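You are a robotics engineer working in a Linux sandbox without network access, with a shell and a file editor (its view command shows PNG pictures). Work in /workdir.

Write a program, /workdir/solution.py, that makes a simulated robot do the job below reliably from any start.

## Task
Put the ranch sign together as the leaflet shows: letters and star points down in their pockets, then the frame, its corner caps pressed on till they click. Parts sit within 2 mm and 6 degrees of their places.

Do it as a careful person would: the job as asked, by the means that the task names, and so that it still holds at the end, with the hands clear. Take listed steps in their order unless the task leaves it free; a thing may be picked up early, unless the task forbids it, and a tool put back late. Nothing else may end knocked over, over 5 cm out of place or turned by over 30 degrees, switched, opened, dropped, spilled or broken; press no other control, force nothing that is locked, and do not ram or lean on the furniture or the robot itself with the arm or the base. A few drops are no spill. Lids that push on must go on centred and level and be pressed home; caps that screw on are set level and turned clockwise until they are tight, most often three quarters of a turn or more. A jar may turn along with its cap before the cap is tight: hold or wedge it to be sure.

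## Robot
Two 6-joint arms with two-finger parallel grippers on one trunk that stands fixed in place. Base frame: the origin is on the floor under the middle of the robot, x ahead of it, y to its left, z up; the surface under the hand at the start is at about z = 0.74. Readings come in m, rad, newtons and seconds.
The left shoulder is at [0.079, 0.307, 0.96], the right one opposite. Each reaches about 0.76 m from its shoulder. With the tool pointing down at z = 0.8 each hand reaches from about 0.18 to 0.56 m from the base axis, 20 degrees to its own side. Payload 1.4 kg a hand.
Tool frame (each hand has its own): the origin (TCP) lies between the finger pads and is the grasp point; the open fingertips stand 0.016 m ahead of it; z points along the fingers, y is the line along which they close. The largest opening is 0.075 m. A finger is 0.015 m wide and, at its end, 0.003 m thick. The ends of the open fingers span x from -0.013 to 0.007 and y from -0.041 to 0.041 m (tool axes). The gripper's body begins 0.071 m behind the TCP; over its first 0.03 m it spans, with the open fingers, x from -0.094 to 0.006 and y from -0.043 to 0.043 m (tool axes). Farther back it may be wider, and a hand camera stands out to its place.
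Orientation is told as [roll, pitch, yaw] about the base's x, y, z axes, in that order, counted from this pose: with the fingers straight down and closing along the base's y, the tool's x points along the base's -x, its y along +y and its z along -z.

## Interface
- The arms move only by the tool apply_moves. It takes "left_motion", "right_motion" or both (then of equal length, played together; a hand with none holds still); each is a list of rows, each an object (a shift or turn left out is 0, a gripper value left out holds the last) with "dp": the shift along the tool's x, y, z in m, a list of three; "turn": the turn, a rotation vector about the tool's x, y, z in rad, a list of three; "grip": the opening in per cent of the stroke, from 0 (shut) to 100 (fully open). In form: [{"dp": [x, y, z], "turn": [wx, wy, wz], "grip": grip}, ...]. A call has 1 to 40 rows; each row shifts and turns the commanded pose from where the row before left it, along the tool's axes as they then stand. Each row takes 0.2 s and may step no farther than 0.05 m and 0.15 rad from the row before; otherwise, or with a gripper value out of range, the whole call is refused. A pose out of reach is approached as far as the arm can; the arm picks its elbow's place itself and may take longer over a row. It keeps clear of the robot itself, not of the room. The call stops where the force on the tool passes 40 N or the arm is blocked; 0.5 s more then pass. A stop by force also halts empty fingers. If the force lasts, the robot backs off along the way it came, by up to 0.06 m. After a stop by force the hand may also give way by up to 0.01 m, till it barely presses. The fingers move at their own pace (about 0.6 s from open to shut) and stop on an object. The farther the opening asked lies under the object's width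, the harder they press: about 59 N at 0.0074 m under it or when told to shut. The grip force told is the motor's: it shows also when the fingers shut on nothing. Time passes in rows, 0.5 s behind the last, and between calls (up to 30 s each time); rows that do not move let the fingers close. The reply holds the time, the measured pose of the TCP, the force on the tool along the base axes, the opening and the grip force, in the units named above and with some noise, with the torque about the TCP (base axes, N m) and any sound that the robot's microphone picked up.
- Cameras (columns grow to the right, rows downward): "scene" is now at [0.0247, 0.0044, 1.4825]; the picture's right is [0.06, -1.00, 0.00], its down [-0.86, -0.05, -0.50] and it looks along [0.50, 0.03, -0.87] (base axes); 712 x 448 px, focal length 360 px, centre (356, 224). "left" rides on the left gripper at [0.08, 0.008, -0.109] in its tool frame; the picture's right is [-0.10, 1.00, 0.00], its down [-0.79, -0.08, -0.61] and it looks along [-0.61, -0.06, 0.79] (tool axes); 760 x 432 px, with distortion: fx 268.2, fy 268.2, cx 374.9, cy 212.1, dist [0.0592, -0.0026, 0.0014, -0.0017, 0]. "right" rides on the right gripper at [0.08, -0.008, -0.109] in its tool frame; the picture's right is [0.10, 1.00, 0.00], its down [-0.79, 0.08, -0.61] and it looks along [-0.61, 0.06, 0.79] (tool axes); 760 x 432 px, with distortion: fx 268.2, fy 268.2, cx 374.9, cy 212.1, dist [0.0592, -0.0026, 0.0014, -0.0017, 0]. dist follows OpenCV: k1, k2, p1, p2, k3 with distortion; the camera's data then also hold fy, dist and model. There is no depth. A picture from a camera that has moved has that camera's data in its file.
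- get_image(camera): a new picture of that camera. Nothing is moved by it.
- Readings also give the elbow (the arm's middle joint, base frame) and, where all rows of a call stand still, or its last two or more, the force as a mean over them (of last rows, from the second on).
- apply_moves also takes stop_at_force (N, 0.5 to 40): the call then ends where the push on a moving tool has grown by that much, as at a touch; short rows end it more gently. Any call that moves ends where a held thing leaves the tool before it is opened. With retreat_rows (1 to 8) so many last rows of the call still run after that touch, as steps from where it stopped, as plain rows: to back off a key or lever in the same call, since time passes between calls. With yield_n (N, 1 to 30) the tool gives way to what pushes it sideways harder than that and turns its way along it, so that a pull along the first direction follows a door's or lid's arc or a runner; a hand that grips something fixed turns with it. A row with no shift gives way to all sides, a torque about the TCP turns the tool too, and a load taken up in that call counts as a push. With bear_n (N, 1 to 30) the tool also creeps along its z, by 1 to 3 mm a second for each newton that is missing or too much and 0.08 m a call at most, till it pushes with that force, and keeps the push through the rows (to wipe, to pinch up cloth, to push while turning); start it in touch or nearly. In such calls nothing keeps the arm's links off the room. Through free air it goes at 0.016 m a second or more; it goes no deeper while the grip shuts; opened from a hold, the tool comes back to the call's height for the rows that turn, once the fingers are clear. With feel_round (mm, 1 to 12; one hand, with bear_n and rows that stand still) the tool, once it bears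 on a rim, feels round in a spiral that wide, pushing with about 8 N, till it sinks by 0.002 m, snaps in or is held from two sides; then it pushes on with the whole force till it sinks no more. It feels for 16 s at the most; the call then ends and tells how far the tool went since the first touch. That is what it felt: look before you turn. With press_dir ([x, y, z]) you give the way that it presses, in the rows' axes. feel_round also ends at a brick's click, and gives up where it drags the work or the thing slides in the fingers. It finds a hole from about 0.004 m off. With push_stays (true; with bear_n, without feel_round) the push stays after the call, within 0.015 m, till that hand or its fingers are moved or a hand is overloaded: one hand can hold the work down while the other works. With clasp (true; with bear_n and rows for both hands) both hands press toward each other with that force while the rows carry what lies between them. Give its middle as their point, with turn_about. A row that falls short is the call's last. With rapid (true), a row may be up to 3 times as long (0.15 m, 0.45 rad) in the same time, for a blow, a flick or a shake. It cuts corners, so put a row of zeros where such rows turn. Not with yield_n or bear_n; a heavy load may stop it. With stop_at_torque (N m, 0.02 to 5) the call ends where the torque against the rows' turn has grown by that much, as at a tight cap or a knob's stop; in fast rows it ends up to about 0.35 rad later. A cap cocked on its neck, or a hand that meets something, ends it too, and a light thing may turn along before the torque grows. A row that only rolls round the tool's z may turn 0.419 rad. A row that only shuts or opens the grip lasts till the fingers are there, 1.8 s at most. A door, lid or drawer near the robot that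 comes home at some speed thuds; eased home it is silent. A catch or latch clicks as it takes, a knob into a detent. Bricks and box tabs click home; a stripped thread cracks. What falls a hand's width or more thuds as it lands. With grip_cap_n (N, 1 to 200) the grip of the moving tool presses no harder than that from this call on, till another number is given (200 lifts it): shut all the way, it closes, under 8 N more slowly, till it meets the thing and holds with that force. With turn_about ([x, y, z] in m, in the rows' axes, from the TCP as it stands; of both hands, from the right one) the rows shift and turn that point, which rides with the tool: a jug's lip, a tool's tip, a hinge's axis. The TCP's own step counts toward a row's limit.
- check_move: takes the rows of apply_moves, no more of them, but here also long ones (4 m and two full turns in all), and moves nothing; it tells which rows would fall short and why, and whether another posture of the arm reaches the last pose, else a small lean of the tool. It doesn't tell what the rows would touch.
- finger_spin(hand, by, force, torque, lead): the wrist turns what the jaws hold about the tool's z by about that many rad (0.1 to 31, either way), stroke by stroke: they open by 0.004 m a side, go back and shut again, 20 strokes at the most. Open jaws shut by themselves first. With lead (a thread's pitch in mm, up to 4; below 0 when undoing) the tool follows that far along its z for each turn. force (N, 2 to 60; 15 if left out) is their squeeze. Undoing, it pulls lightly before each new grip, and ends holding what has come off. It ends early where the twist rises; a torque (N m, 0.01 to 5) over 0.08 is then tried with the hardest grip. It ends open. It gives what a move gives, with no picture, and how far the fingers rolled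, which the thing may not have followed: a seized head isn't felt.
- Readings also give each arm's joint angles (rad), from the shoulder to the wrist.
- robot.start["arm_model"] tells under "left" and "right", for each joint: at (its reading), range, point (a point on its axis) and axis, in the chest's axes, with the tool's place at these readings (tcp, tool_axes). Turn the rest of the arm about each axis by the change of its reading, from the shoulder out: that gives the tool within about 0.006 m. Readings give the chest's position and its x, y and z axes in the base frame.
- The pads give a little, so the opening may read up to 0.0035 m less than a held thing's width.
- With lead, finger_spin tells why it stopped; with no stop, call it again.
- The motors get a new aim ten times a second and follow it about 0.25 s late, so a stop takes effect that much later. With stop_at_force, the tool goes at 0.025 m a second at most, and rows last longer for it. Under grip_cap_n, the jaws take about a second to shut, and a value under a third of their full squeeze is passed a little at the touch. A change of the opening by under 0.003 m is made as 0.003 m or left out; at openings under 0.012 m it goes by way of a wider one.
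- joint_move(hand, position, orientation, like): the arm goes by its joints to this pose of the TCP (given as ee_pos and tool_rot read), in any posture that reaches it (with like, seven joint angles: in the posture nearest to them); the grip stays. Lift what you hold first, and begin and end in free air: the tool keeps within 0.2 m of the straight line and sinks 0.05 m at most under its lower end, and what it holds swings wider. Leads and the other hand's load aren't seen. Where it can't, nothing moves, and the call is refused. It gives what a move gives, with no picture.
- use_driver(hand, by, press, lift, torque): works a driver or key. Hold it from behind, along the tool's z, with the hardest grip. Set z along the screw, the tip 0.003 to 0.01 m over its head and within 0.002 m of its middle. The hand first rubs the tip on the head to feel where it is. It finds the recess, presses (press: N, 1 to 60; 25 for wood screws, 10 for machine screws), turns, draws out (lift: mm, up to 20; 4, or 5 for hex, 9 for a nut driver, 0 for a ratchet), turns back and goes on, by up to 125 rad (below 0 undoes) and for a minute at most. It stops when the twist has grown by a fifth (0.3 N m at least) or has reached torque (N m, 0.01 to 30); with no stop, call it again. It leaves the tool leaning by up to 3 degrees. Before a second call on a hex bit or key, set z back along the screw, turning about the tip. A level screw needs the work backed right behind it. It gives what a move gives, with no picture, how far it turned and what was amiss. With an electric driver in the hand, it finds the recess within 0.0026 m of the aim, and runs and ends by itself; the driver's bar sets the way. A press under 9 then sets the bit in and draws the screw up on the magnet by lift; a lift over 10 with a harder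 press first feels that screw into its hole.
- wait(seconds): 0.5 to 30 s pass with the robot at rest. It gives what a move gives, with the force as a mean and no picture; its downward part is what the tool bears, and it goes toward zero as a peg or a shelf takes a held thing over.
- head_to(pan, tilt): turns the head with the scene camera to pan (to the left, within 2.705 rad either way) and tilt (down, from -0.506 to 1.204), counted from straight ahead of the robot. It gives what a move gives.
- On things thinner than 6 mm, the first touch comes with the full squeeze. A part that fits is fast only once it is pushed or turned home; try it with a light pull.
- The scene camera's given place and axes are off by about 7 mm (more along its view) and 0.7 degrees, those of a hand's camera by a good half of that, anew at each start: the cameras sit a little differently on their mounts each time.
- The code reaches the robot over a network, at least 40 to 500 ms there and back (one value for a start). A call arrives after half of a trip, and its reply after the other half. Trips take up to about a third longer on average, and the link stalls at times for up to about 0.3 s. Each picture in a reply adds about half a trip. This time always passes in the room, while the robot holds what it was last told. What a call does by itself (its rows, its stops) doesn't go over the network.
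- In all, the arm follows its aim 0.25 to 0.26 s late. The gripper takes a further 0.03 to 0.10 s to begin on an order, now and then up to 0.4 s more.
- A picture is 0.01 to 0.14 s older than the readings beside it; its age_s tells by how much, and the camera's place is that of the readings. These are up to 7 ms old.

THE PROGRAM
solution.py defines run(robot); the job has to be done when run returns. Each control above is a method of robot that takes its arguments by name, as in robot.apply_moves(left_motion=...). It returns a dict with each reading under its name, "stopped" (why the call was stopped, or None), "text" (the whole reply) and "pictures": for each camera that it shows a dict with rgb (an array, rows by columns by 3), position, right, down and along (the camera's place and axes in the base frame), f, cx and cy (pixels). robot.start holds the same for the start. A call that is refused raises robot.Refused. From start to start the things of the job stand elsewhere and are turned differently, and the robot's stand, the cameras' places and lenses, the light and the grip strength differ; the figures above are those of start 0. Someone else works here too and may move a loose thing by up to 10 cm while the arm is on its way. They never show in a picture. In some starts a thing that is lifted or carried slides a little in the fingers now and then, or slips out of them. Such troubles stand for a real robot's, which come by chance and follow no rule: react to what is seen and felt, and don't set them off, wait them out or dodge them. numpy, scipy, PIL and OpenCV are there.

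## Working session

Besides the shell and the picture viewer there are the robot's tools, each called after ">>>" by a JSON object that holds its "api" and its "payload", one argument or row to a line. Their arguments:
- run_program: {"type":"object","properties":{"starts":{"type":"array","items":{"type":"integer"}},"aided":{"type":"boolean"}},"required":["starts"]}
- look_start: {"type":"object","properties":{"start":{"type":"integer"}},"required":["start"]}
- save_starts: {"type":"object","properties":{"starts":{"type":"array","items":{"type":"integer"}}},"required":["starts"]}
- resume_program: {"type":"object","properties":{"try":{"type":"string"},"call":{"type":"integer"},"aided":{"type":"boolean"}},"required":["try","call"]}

Start 0 reads:
clock: 0.0
left_ee_pos: [0.2961, 0.4089, 0.9559]
left_tool_rot: [0.014, 0.009, 0.0]
left_contact_force: [1.0, 0.1, -0.6]
left_wrist_torque: [0.0, -0.01, 0.0]
left_gripper_width: 0.075
left_grip_force: 0.1
left_joint angles: [-0.361, 0.115, 0.0, 1.801, 1.229, 1.588, -0.361]
left_elbow: [0.107, 0.3181, 1.2221]
right_ee_pos: [0.33, -0.216, 0.9589]
right_tool_rot: [0.011, -0.003, 0.002]
right_contact_force: [-0.1, 0.9, -0.2]
right_wrist_torque: [0.02, 0.02, 0.01]
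right_gripper_width: 0.075
right_grip_force: 0.0
right_joint angles: [0.257, 0.199, 0.0, 1.689, 1.248, 1.562, 0.255]
right_elbow: [0.13, -0.282, 1.219]
chest position: [0.0001, 0.0, 0.96]
chest axes: [[1.0, 0.0, 0.0], [0.0, 1.0, 0.0], [0.0, 0.0, 1.0]]
head pan, tilt: [0.061, 1.047]
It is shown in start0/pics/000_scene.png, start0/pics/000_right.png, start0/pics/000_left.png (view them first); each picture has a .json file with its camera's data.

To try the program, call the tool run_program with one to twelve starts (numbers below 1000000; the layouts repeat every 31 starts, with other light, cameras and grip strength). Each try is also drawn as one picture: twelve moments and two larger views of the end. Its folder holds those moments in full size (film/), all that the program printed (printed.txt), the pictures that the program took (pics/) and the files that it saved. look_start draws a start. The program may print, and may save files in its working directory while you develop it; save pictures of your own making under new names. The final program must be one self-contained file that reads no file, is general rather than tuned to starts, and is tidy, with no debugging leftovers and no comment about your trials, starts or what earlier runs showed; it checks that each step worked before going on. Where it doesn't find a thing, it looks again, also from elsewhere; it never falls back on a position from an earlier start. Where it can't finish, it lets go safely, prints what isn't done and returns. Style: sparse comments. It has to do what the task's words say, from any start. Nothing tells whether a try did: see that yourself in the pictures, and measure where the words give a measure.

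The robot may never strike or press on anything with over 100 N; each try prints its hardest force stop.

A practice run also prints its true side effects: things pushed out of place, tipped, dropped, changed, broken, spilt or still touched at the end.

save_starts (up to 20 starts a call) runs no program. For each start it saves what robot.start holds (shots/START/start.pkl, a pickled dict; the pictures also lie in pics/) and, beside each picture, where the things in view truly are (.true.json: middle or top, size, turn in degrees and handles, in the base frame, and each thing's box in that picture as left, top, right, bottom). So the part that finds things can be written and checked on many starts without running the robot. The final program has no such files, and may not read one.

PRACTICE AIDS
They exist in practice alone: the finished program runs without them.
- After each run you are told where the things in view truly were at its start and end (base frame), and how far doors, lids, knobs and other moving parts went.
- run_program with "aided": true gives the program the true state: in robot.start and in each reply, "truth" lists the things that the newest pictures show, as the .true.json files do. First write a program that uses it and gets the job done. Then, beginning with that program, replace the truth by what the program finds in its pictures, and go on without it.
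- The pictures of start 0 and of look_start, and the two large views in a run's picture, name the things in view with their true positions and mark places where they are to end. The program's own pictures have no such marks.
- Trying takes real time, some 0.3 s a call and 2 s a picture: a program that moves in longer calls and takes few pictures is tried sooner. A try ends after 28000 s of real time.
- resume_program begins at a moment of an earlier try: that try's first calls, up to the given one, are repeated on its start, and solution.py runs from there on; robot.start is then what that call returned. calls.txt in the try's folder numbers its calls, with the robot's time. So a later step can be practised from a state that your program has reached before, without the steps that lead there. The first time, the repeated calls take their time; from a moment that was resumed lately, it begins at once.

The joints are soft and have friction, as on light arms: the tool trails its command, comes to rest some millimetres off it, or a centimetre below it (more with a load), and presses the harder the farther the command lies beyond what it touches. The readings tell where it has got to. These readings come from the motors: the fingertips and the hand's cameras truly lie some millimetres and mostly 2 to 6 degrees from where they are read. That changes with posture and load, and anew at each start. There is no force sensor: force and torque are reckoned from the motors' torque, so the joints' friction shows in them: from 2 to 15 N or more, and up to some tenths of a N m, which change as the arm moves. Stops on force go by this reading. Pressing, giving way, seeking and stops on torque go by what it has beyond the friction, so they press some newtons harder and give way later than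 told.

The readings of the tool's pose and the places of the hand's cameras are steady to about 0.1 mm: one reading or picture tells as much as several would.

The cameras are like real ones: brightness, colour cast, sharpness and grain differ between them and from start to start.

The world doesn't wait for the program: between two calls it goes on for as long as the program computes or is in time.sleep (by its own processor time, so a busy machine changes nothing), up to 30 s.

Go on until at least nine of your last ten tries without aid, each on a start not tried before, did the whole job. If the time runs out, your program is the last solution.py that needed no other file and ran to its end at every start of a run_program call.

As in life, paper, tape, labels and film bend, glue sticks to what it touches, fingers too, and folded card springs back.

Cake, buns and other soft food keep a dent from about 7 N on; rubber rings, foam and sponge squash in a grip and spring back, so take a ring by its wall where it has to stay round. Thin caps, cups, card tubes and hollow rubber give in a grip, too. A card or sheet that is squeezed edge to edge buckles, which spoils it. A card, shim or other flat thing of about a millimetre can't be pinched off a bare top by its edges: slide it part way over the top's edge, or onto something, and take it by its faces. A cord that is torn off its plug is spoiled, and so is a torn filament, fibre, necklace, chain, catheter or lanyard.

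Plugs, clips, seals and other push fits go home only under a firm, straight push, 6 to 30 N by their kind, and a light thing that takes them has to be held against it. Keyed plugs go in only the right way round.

```bash
cd /workdir; ls -laR . | head -50; cat start0/pics/*.json; nproc; python3 -c "import cv2, numpy, scipy; print(cv2.__version__, numpy.__version__, scipy.__version__)"; python3 --version; pip list 2>/dev/null
```

```text
.:
total 16
drwxr-xr-x  4 agent agent 4096 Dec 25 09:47 .
drwxr-xr-x 22 root  root  4096 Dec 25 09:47 ..
drwxr-xr-x  2 agent agent 4096 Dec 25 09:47 pics
drwxr-xr-x  3 agent agent 4096 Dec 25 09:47 start0

./pics:
total 8
drwxr-xr-x 2 agent agent 4096 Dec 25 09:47 .
drwxr-xr-x 4 agent agent 4096 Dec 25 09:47 ..

./start0:
total 12
drwxr-xr-x 3 agent agent 4096 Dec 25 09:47 .
drwxr-xr-x 4 agent agent 4096 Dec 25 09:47 ..
drwxr-xr-x 2 agent agent 4096 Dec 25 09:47 pics

./start0/pics:
total 1464
drwxr-xr-x 2 agent agent   4096 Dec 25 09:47 .
drwxr-xr-x 3 agent agent   4096 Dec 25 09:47 ..
-rw-r--r-- 1 agent agent    277 Jan  1  1970 000_left.json
-rw-r--r-- 1 agent agent 483381 Jan  1  1970 000_left.png
-rw-r--r-- 1 agent agent    278 Jan  1  1970 000_right.json
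-rw-r--r-- 1 agent agent 518723 Jan  1  1970 000_right.png
-rw-r--r-- 1 agent agent    198 Jan  1  1970 000_scene.json
-rw-r--r-- 1 agent agent 468019 Jan  1  1970 000_scene.png
{"position": [0.2171, 0.4153, 1.0656], "right": [0.0985, 0.995, 0.0138], "down": [0.7918, -0.0868, 0.6045], "along": [0.6027, -0.0485, -0.7965], "f": 268.2, "cx": 374.9, "cy": 212.1, "fy": 268.2, "dist": [0.0592, -0.0026, 0.0014, -0.0017, 0], "model": "radial", "age_s": 0.042}{"position": [0.2503, -0.2253, 1.0676], "right": [-0.0984, 0.9951, 0.0095], "down": [0.7839, 0.0717, 0.6168], "along": [0.6131, 0.0682, -0.7871], "f": 268.2, "cx": 374.9, "cy": 212.1, "fy": 268.2, "dist": [0.0592, -0.0026, 0.0014, -0.0017, 0], "model": "radial", "age_s": 0.035}{"position": [0.0247, 0.0044, 1.4825], "right": [0.0617, -0.9981, 0.0], "down": [-0.8642, -0.0535, -0.5002], "along": [0.4993, 0.0309, -0.8659], "f": 360.4, "cx": 356.0, "cy": 224.0, "age_s": 0.025}2
4.12.0 2.3.5 1.16.1
Python 3.13.15
```

View /workdir/start0/pics/000_scene.png

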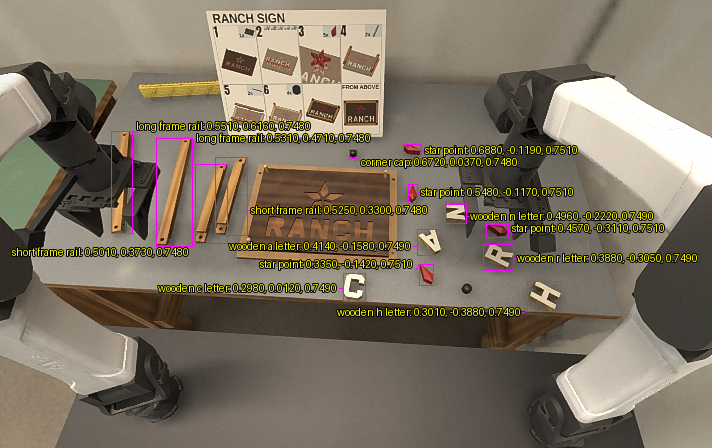

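View /workdir/start0/pics/000_right.png

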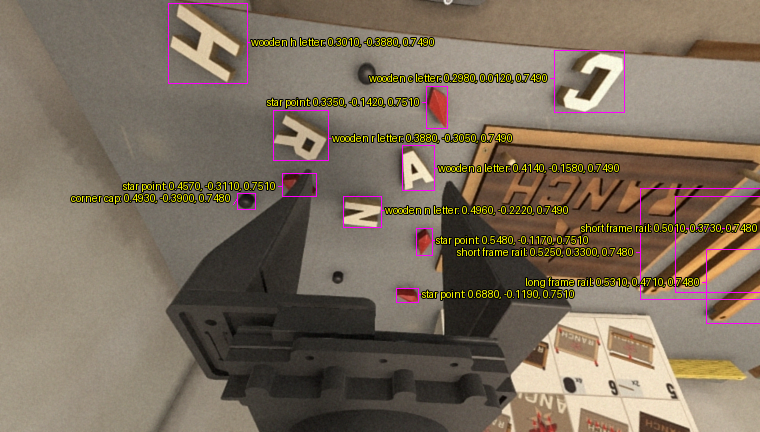

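View /workdir/start0/pics/000_left.png

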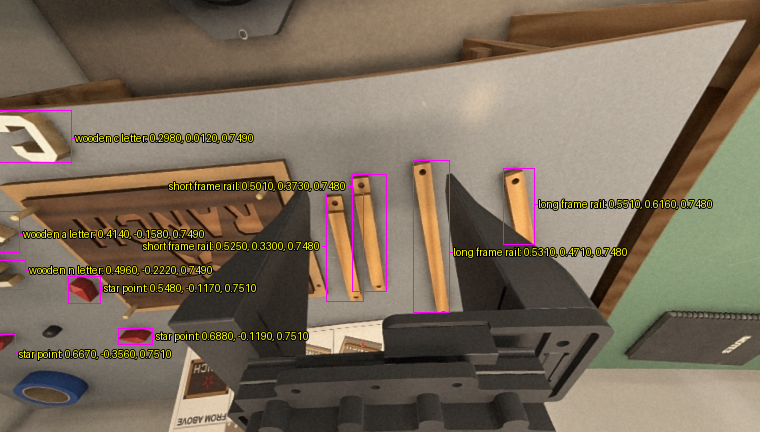

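>>> {"api": "save_starts", "payload": {
  "starts": [0,1,2,3,4,5,6,7,8,9,10,11,12,13,14,15]
}}

```text
shots/0: start.pkl, pics/000_scene.true.json, pics/000_right.true.json, pics/000_left.true.json
shots/1: start.pkl, pics/000_scene.true.json, pics/000_right.true.json, pics/000_left.true.json
shots/2: start.pkl, pics/000_scene.true.json, pics/000_right.true.json, pics/000_left.true.json
shots/3: start.pkl, pics/000_scene.true.json, pics/000_right.true.json, pics/000_left.true.json
shots/4: start.pkl, pics/000_scene.true.json, pics/000_right.true.json, pics/000_left.true.json
shots/5: start.pkl, pics/000_scene.true.json, pics/000_right.true.json, pics/000_left.true.json
shots/6: start.pkl, pics/000_scene.true.json, pics/000_right.true.json, pics/000_left.true.json
shots/7: start.pkl, pics/000_scene.true.json, pics/000_right.true.json, pics/000_left.true.json
shots/8: start.pkl, pics/000_scene.true.json, pics/000_right.true.json, pics/000_left.true.json
shots/9: start.pkl, pics/000_scene.true.json, pics/000_right.true.json, pics/000_left.true.json
shots/10: start.pkl, pics/000_scene.true.json, pics/000_right.true.json, pics/000_left.true.json
shots/11: start.pkl, pics/000_scene.true.json, pics/000_right.true.json, pics/000_left.true.json
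shots/12: start.pkl, pics/000_scene.true.json, pics/000_right.true.json, pics/000_left.true.json
shots/13: start.pkl, pics/000_scene.true.json, pics/000_right.true.json, pics/000_left.true.json
shots/14: start.pkl, pics/000_scene.true.json, pics/000_right.true.json, pics/000_left.true.json
shots/15: start.pkl, pics/000_scene.true.json, pics/000_right.true.json, pics/000_left.true.json
```

>>> {"api": "look_start", "payload": {
  "start": 1
}}

```text
clock: 0.0
left_ee_pos: [0.2677, 0.05, 0.9913]
left_tool_rot: [-0.016, 0.0, -0.004]
left_contact_force: [0.9, 0.1, 0.0]
left_wrist_torque: [0.01, 0.0, 0.0]
left_gripper_width: 0.075
left_grip_force: 0.1
left_joint angles: [0.777, 0.311, 0.0, 1.419, 1.4, 1.56, 0.773]
left_elbow: [0.1322, 0.2292, 1.2111]
right_ee_pos: [0.2776, -0.1849, 1.0157]
right_tool_rot: [0.01, -0.004, 0.002]
right_contact_force: [0.2, 0.6, -0.2]
right_wrist_torque: [0.01, 0.0, 0.0]
right_gripper_width: 0.075
right_grip_force: 0.1
right_joint angles: [0.41, 0.054, 0.0, 1.628, 1.452, 1.562, 0.408]
right_elbow: [0.0911, -0.286, 1.224]
chest position: [-0.0, 0.0, 0.9599]
chest axes: [[1.0, 0.0, 0.0], [0.0, 1.0, 0.0], [0.0, 0.0, 1.0]]
head pan, tilt: [0.127, 1.134]
pictures: runs/002_start1/pics/000_scene.png, runs/002_start1/pics/000_right.png, runs/002_start1/pics/000_left.png
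```

```bash
cd /workdir; ls -R shots/0; cat shots/0/pics/000_scene.true.json; python3 -c "
import pickle
d=pickle.load(open('shots/0/start.pkl','rb'))
for k,v in d.items():
    if k=='pictures':
        for c,p in v.items(): print(c,{a:(b if a!='rgb' else b.shape) for a,b in p.items()})
    else: print(k,repr(v))
"
```

```text
shots/0:
pics
start.pkl

shots/0/pics:
000_left.json
000_left.png
000_left.true.json
000_right.json
000_right.png
000_right.true.json
000_scene.json
000_scene.png
000_scene.true.json
{"time_s": 0.0, "things": [{"name": "wooden r letter", "centre": [0.388, -0.305, 0.749], "size": [0.04, 0.052, 0.018], "yaw": -28.0, "tilt": 0, "foot_top_z": [0.74, 0.758], "box": [483, 244, 513, 270]}, {"name": "wooden a letter", "centre": [0.414, -0.158, 0.749], "size": [0.042, 0.052, 0.018], "yaw": 118.0, "tilt": 0, "foot_top_z": [0.74, 0.758], "box": [417, 229, 441, 255]}, {"name": "wooden n letter", "centre": [0.496, -0.222, 0.749], "size": [0.04, 0.052, 0.018], "yaw": 176.0, "tilt": 0, "foot_top_z": [0.74, 0.758], "box": [445, 204, 466, 223]}, {"name": "wooden c letter", "centre": [0.298, 0.012, 0.749], "size": [0.04, 0.052, 0.018], "yaw": -97.0, "tilt": 0, "foot_top_z": [0.74, 0.758], "box": [343, 273, 365, 301]}, {"name": "wooden h letter", "centre": [0.301, -0.388, 0.749], "size": [0.04, 0.052, 0.018], "yaw": 150.0, "tilt": 0, "foot_top_z": [0.74, 0.758], "box": [527, 281, 561, 311]}, {"name": "star point", "centre": [0.457, -0.311, 0.751], "size": [0.022, 0.046, 0.023], "yaw": -25.0, "tilt": 0, "foot_top_z": [0.74, 0.763], "box": [486, 224, 508, 237]}, {"name": "star point", "centre": [0.548, -0.117, 0.751], "size": [0.022, 0.046, 0.023], "yaw": -91.0, "tilt": 0, "foot_top_z": [0.74, 0.763], "box": [408, 184, 417, 203]}, {"name": "star point", "centre": [0.667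, -0.356, 0.751], "size": [0.022, 0.046, 0.023], "yaw": 26.0, "tilt": 0, "foot_top_z": [0.74, 0.763]}, {"name": "star point", "centre": [0.335, -0.142, 0.751], "size": [0.022, 0.046, 0.023], "yaw": -59.0, "tilt": 0, "foot_top_z": [0.74, 0.763], "box": [419, 264, 433, 285]}, {"name": "star point", "centre": [0.688, -0.119, 0.751], "size": [0.022, 0.046, 0.023], "yaw": 162.0, "tilt": 0, "foot_top_z": [0.74, 0.763], "box": [403, 144, 421, 155]}, {"name": "short frame rail", "centre": [0.525, 0.33, 0.748], "size": [0.228, 0.022, 0.016], "yaw": 180.0, "tilt": 0, "foot_top_z": [0.74, 0.756], "box": [215, 157, 247, 235]}, {"name": "long frame rail", "centre": [0.531, 0.471, 0.748], "size": [0.32, 0.022, 0.016], "yaw": 7.0, "tilt": 0, "foot_top_z": [0.74, 0.756], "box": [156, 138, 192, 246]}, {"name": "short frame rail", "centre": [0.501, 0.373, 0.748], "size": [0.228, 0.022, 0.016], "yaw": 1.0, "tilt": 0, "foot_top_z": [0.74, 0.756], "box": [195, 164, 227, 243]}, {"name": "long frame rail", "centre": [0.551, 0.616, 0.748], "size": [0.32, 0.022, 0.016], "yaw": -162.0, "tilt": 0, "foot_top_z": [0.74, 0.756], "box": [111, 131, 132, 233]}, {"name": "corner cap", "centre": [0.672, 0.037, 0.748], "size": [0.02, 0.02, 0.016], "yaw": 157.0, "tilt": 0, "foot_top_z": [0.74, 0.756], "box": [349, 149, 357, 158]}, {"name": "corner cap", "centre": [0.493, -0.39, 0.748], "size": [0.02, 0.02, 0.016], "yaw": 66.0, "tilt": 0, "foot_top_z": [0.74, 0.756]}]}stopped None
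text 'clock: 0.0\nleft_ee_pos: [0.2961, 0.4089, 0.9559]\nleft_tool_rot: [0.014, 0.009, 0.0]\nleft_contact_force: [1.0, 0.1, -0.6]\nleft_wrist_torque: [0.0, -0.01, 0.0]\nleft_gripper_width: 0.075\nleft_grip_force: 0.1\nleft_joint angles: [-0.361, 0.115, 0.0, 1.801, 1.229, 1.588, -0.361]\nleft_elbow: [0.107, 0.3181, 1.2221]\nright_ee_pos: [0.33, -0.216, 0.9589]\nright_tool_rot: [0.011, -0.003, 0.002]\nright_contact_force: [-0.1, 0.9, -0.2]\nright_wrist_torque: [0.02, 0.02, 0.01]\nright_gripper_width: 0.075\nright_grip_force: 0.0\nright_joint angles: [0.257, 0.199, 0.0, 1.689, 1.248, 1.562, 0.255]\nright_elbow: [0.13, -0.282, 1.219]\nchest position: [0.0001, 0.0, 0.96]\nchest axes: [[1.0, 0.0, 0.0], [0.0, 1.0, 0.0], [0.0, 0.0, 1.0]]\nhead pan, tilt: [0.061, 1.047]'
clock 0.0
left_ee_pos [0.2961, 0.4089, 0.9559]
left_tool_rot [0.014, 0.009, 0.0]
left_contact_force [1.0, 0.1, -0.6]
left_wrist_torque [0.0, -0.01, 0.0]
left_gripper_width 0.075
left_grip_force 0.1
left_joint angles [-0.361, 0.115, 0.0, 1.801, 1.229, 1.588, -0.361]
left_elbow [0.107, 0.3181, 1.2221]
right_ee_pos [0.33, -0.216, 0.9589]
right_tool_rot [0.011, -0.003, 0.002]
right_contact_force [-0.1, 0.9, -0.2]
right_wrist_torque [0.02, 0.02, 0.01]
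right_gripper_width 0.075
right_grip_force 0.0
right_joint angles [0.257, 0.199, 0.0, 1.689, 1.248, 1.562, 0.255]
right_elbow [0.13, -0.282, 1.219]
chest position [0.0001, 0.0, 0.96]
chest axes [[1.0, 0.0, 0.0], [0.0, 1.0, 0.0], [0.0, 0.0, 1.0]]
head pan, tilt [0.061, 1.047]
scene {'position': array([0.0247, 0.0044, 1.4825]), 'right': array([ 0.0617, -0.9981,  0.    ]), 'down': array([-0.8642, -0.0535, -0.5002]), 'along': array([ 0.4993,  0.0309, -0.8659]), 'f': 360.4, 'cx': 356.0, 'cy': 224.0, 'age_s': 0.025, 'rgb': (448, 712, 3)}
right {'position': array([ 0.2503, -0.2253,  1.0676]), 'right': array([-0.0984,  0.9951,  0.0095]), 'down': array([0.7839, 0.0717, 0.6168]), 'along': array([ 0.6131,  0.0682, -0.7871]), 'f': 268.2, 'cx': 374.9, 'cy': 212.1, 'fy': 268.2, 'dist': array([ 0.0592, -0.0026,  0.0014, -0.0017,  0.    ]), 'model': 'radial', 'age_s': 0.035, 'rgb': (432, 760, 3)}
left {'position': array([0.2171, 0.4153, 1.0656]), 'right': array([0.0985, 0.995 , 0.0138]), 'down': array([ 0.7918, -0.0868,  0.6045]), 'along': array([ 0.6027, -0.0485, -0.7965]), 'f': 268.2, 'cx': 374.9, 'cy': 212.1, 'fy': 268.2, 'dist': array([ 0.0592, -0.0026,  0.0014, -0.0017,  0.    ]), 'model': 'radial', 'age_s': 0.042, 'rgb': (432, 760, 3)}
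arm_model {'left': {'at': [-0.36181, 0.11502, 0.0, 1.80153, 1.22836, 1.58755, -0.36128], 'range': [[-2.58309, 3.01942], [-1.53589, 2.05949], [0.0, 0.0], [0.03491, 3.05433], [-1.53589, 1.53589], [0.03491, 3.10669], [-2.05949, 2.05949]], 'point': [[0.06, 0.3, -0.0409], [0.0787, 0.3071, 0.0], [0.0787, 0.3071, 0.0], [0.1071, 0.3178, 0.2623], [0.3417, 0.4066, 0.2356], [0.3784, 0.4205, 0.1615], [0.3411, 0.407, 0.1263]], 'axis': [[0.0, 0.0, -1.0], [-0.354, 0.9353, 0.0], [0.0, 0.0, 0.0], [-0.354, 0.9353, 0.0], [-0.354, 0.9353, 0.0], [0.9353, 0.354, -0.0035], [0.0092, -0.0144, 0.9999]], 'slides': [False, False, False, False, False, False, False], 'tcp': [0.2959, 0.4089, -0.0042], 'tool_axes': [[-1.0, -0.0006, 0.0092], [-0.0005, 0.9999, 0.0144], [-0.0092, 0.0144, -0.9999]]}, 'right': {'at': [0.25726, 0.19932, 0.0, 1.68861, 1.24756, 1.56207, 0.25499], 'range': [[-2.58309, 3.01942], [-1.53589, 2.05949], [0.0, 0.0], [0.03491, 3.05433], [-1.53589, 1.53589], [0.03491, 3.10669], [-2.05949, 2.05949]], 'point': [[0.06, -0.3, -0.0409], [0.0793, -0.2949, 0.0], [0.0793, -0.2949, 0.0], [0.1299, -0.2816, 0.2588], [0.3731, -0.2176, 0.2394], [0.4117, -0.2074, 0.1656], [0.3737, -0.2171, 0.1301]], 'axis': [[0.0, 0.0, 1.0], [-0.2545, 0.9671, 0.0], [0.0, 0.0, 0.0], [-0.2545, 0.9671, 0.0], [-0.2545, 0.9671, 0.0], [-0.9671, -0.2545, -0.0061], [0.0037, 0.01, -0.9999]], 'slides': [False, False, False, False, False, False, False], 'tcp': [0.3301, -0.2159, -0.0011], 'tool_axes': [[-1.0, -0.0023, -0.0037], [-0.0023, 0.9999, 0.01], [0.0037, 0.01, -0.9999]]}}
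```

View /workdir/runs/002_start1/pics/000_scene.png

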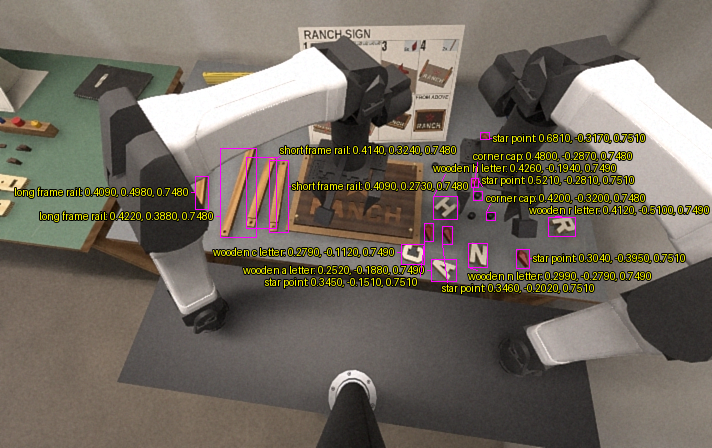

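>>> {"api": "save_starts", "payload": {
  "starts": [16,17,18,19,20,21,22,23,24,25,26,27,28,29,30]
}}

```text
shots/16: start.pkl, pics/000_scene.true.json, pics/000_right.true.json, pics/000_left.true.json
shots/17: start.pkl, pics/000_scene.true.json, pics/000_right.true.json, pics/000_left.true.json
shots/18: start.pkl, pics/000_scene.true.json, pics/000_right.true.json, pics/000_left.true.json
shots/19: start.pkl, pics/000_scene.true.json, pics/000_right.true.json, pics/000_left.true.json
shots/20: start.pkl, pics/000_scene.true.json, pics/000_right.true.json, pics/000_left.true.json
shots/21: start.pkl, pics/000_scene.true.json, pics/000_right.true.json, pics/000_left.true.json
shots/22: start.pkl, pics/000_scene.true.json, pics/000_right.true.json, pics/000_left.true.json
shots/23: start.pkl, pics/000_scene.true.json, pics/000_right.true.json, pics/000_left.true.json
shots/24: start.pkl, pics/000_scene.true.json, pics/000_right.true.json, pics/000_left.true.json
shots/25: start.pkl, pics/000_scene.true.json, pics/000_right.true.json, pics/000_left.true.json
shots/26: start.pkl, pics/000_scene.true.json, pics/000_right.true.json, pics/000_left.true.json
shots/27: start.pkl, pics/000_scene.true.json, pics/000_right.true.json, pics/000_left.true.json
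shots/28: start.pkl, pics/000_scene.true.json, pics/000_right.true.json, pics/000_left.true.json
shots/29: start.pkl, pics/000_scene.true.json, pics/000_right.true.json, pics/000_left.true.json
shots/30: start.pkl, pics/000_scene.true.json, pics/000_right.true.json, pics/000_left.true.json
```

```bash
cd /workdir; mkdir -p view dev; python3 -c "
import pickle,cv2,numpy as np
ims=[pickle.load(open(f'shots/{i}/start.pkl','rb'))['pictures']['scene']['rgb'][:,:,::-1] for i in range(16)]
for k in range(2):
    s=ims[k*8:k*8+8]
    cv2.imwrite(f'view/m{k}.png',np.vstack([np.hstack(s[j*2:j*2+2]) for j in range(4)]))
cv2.imwrite('view/leaf.png',cv2.resize(ims[0][0:280,190:420],None,fx=5,fy=5,interpolation=cv2.INTER_CUBIC))
"
```

```text
(no output)
```

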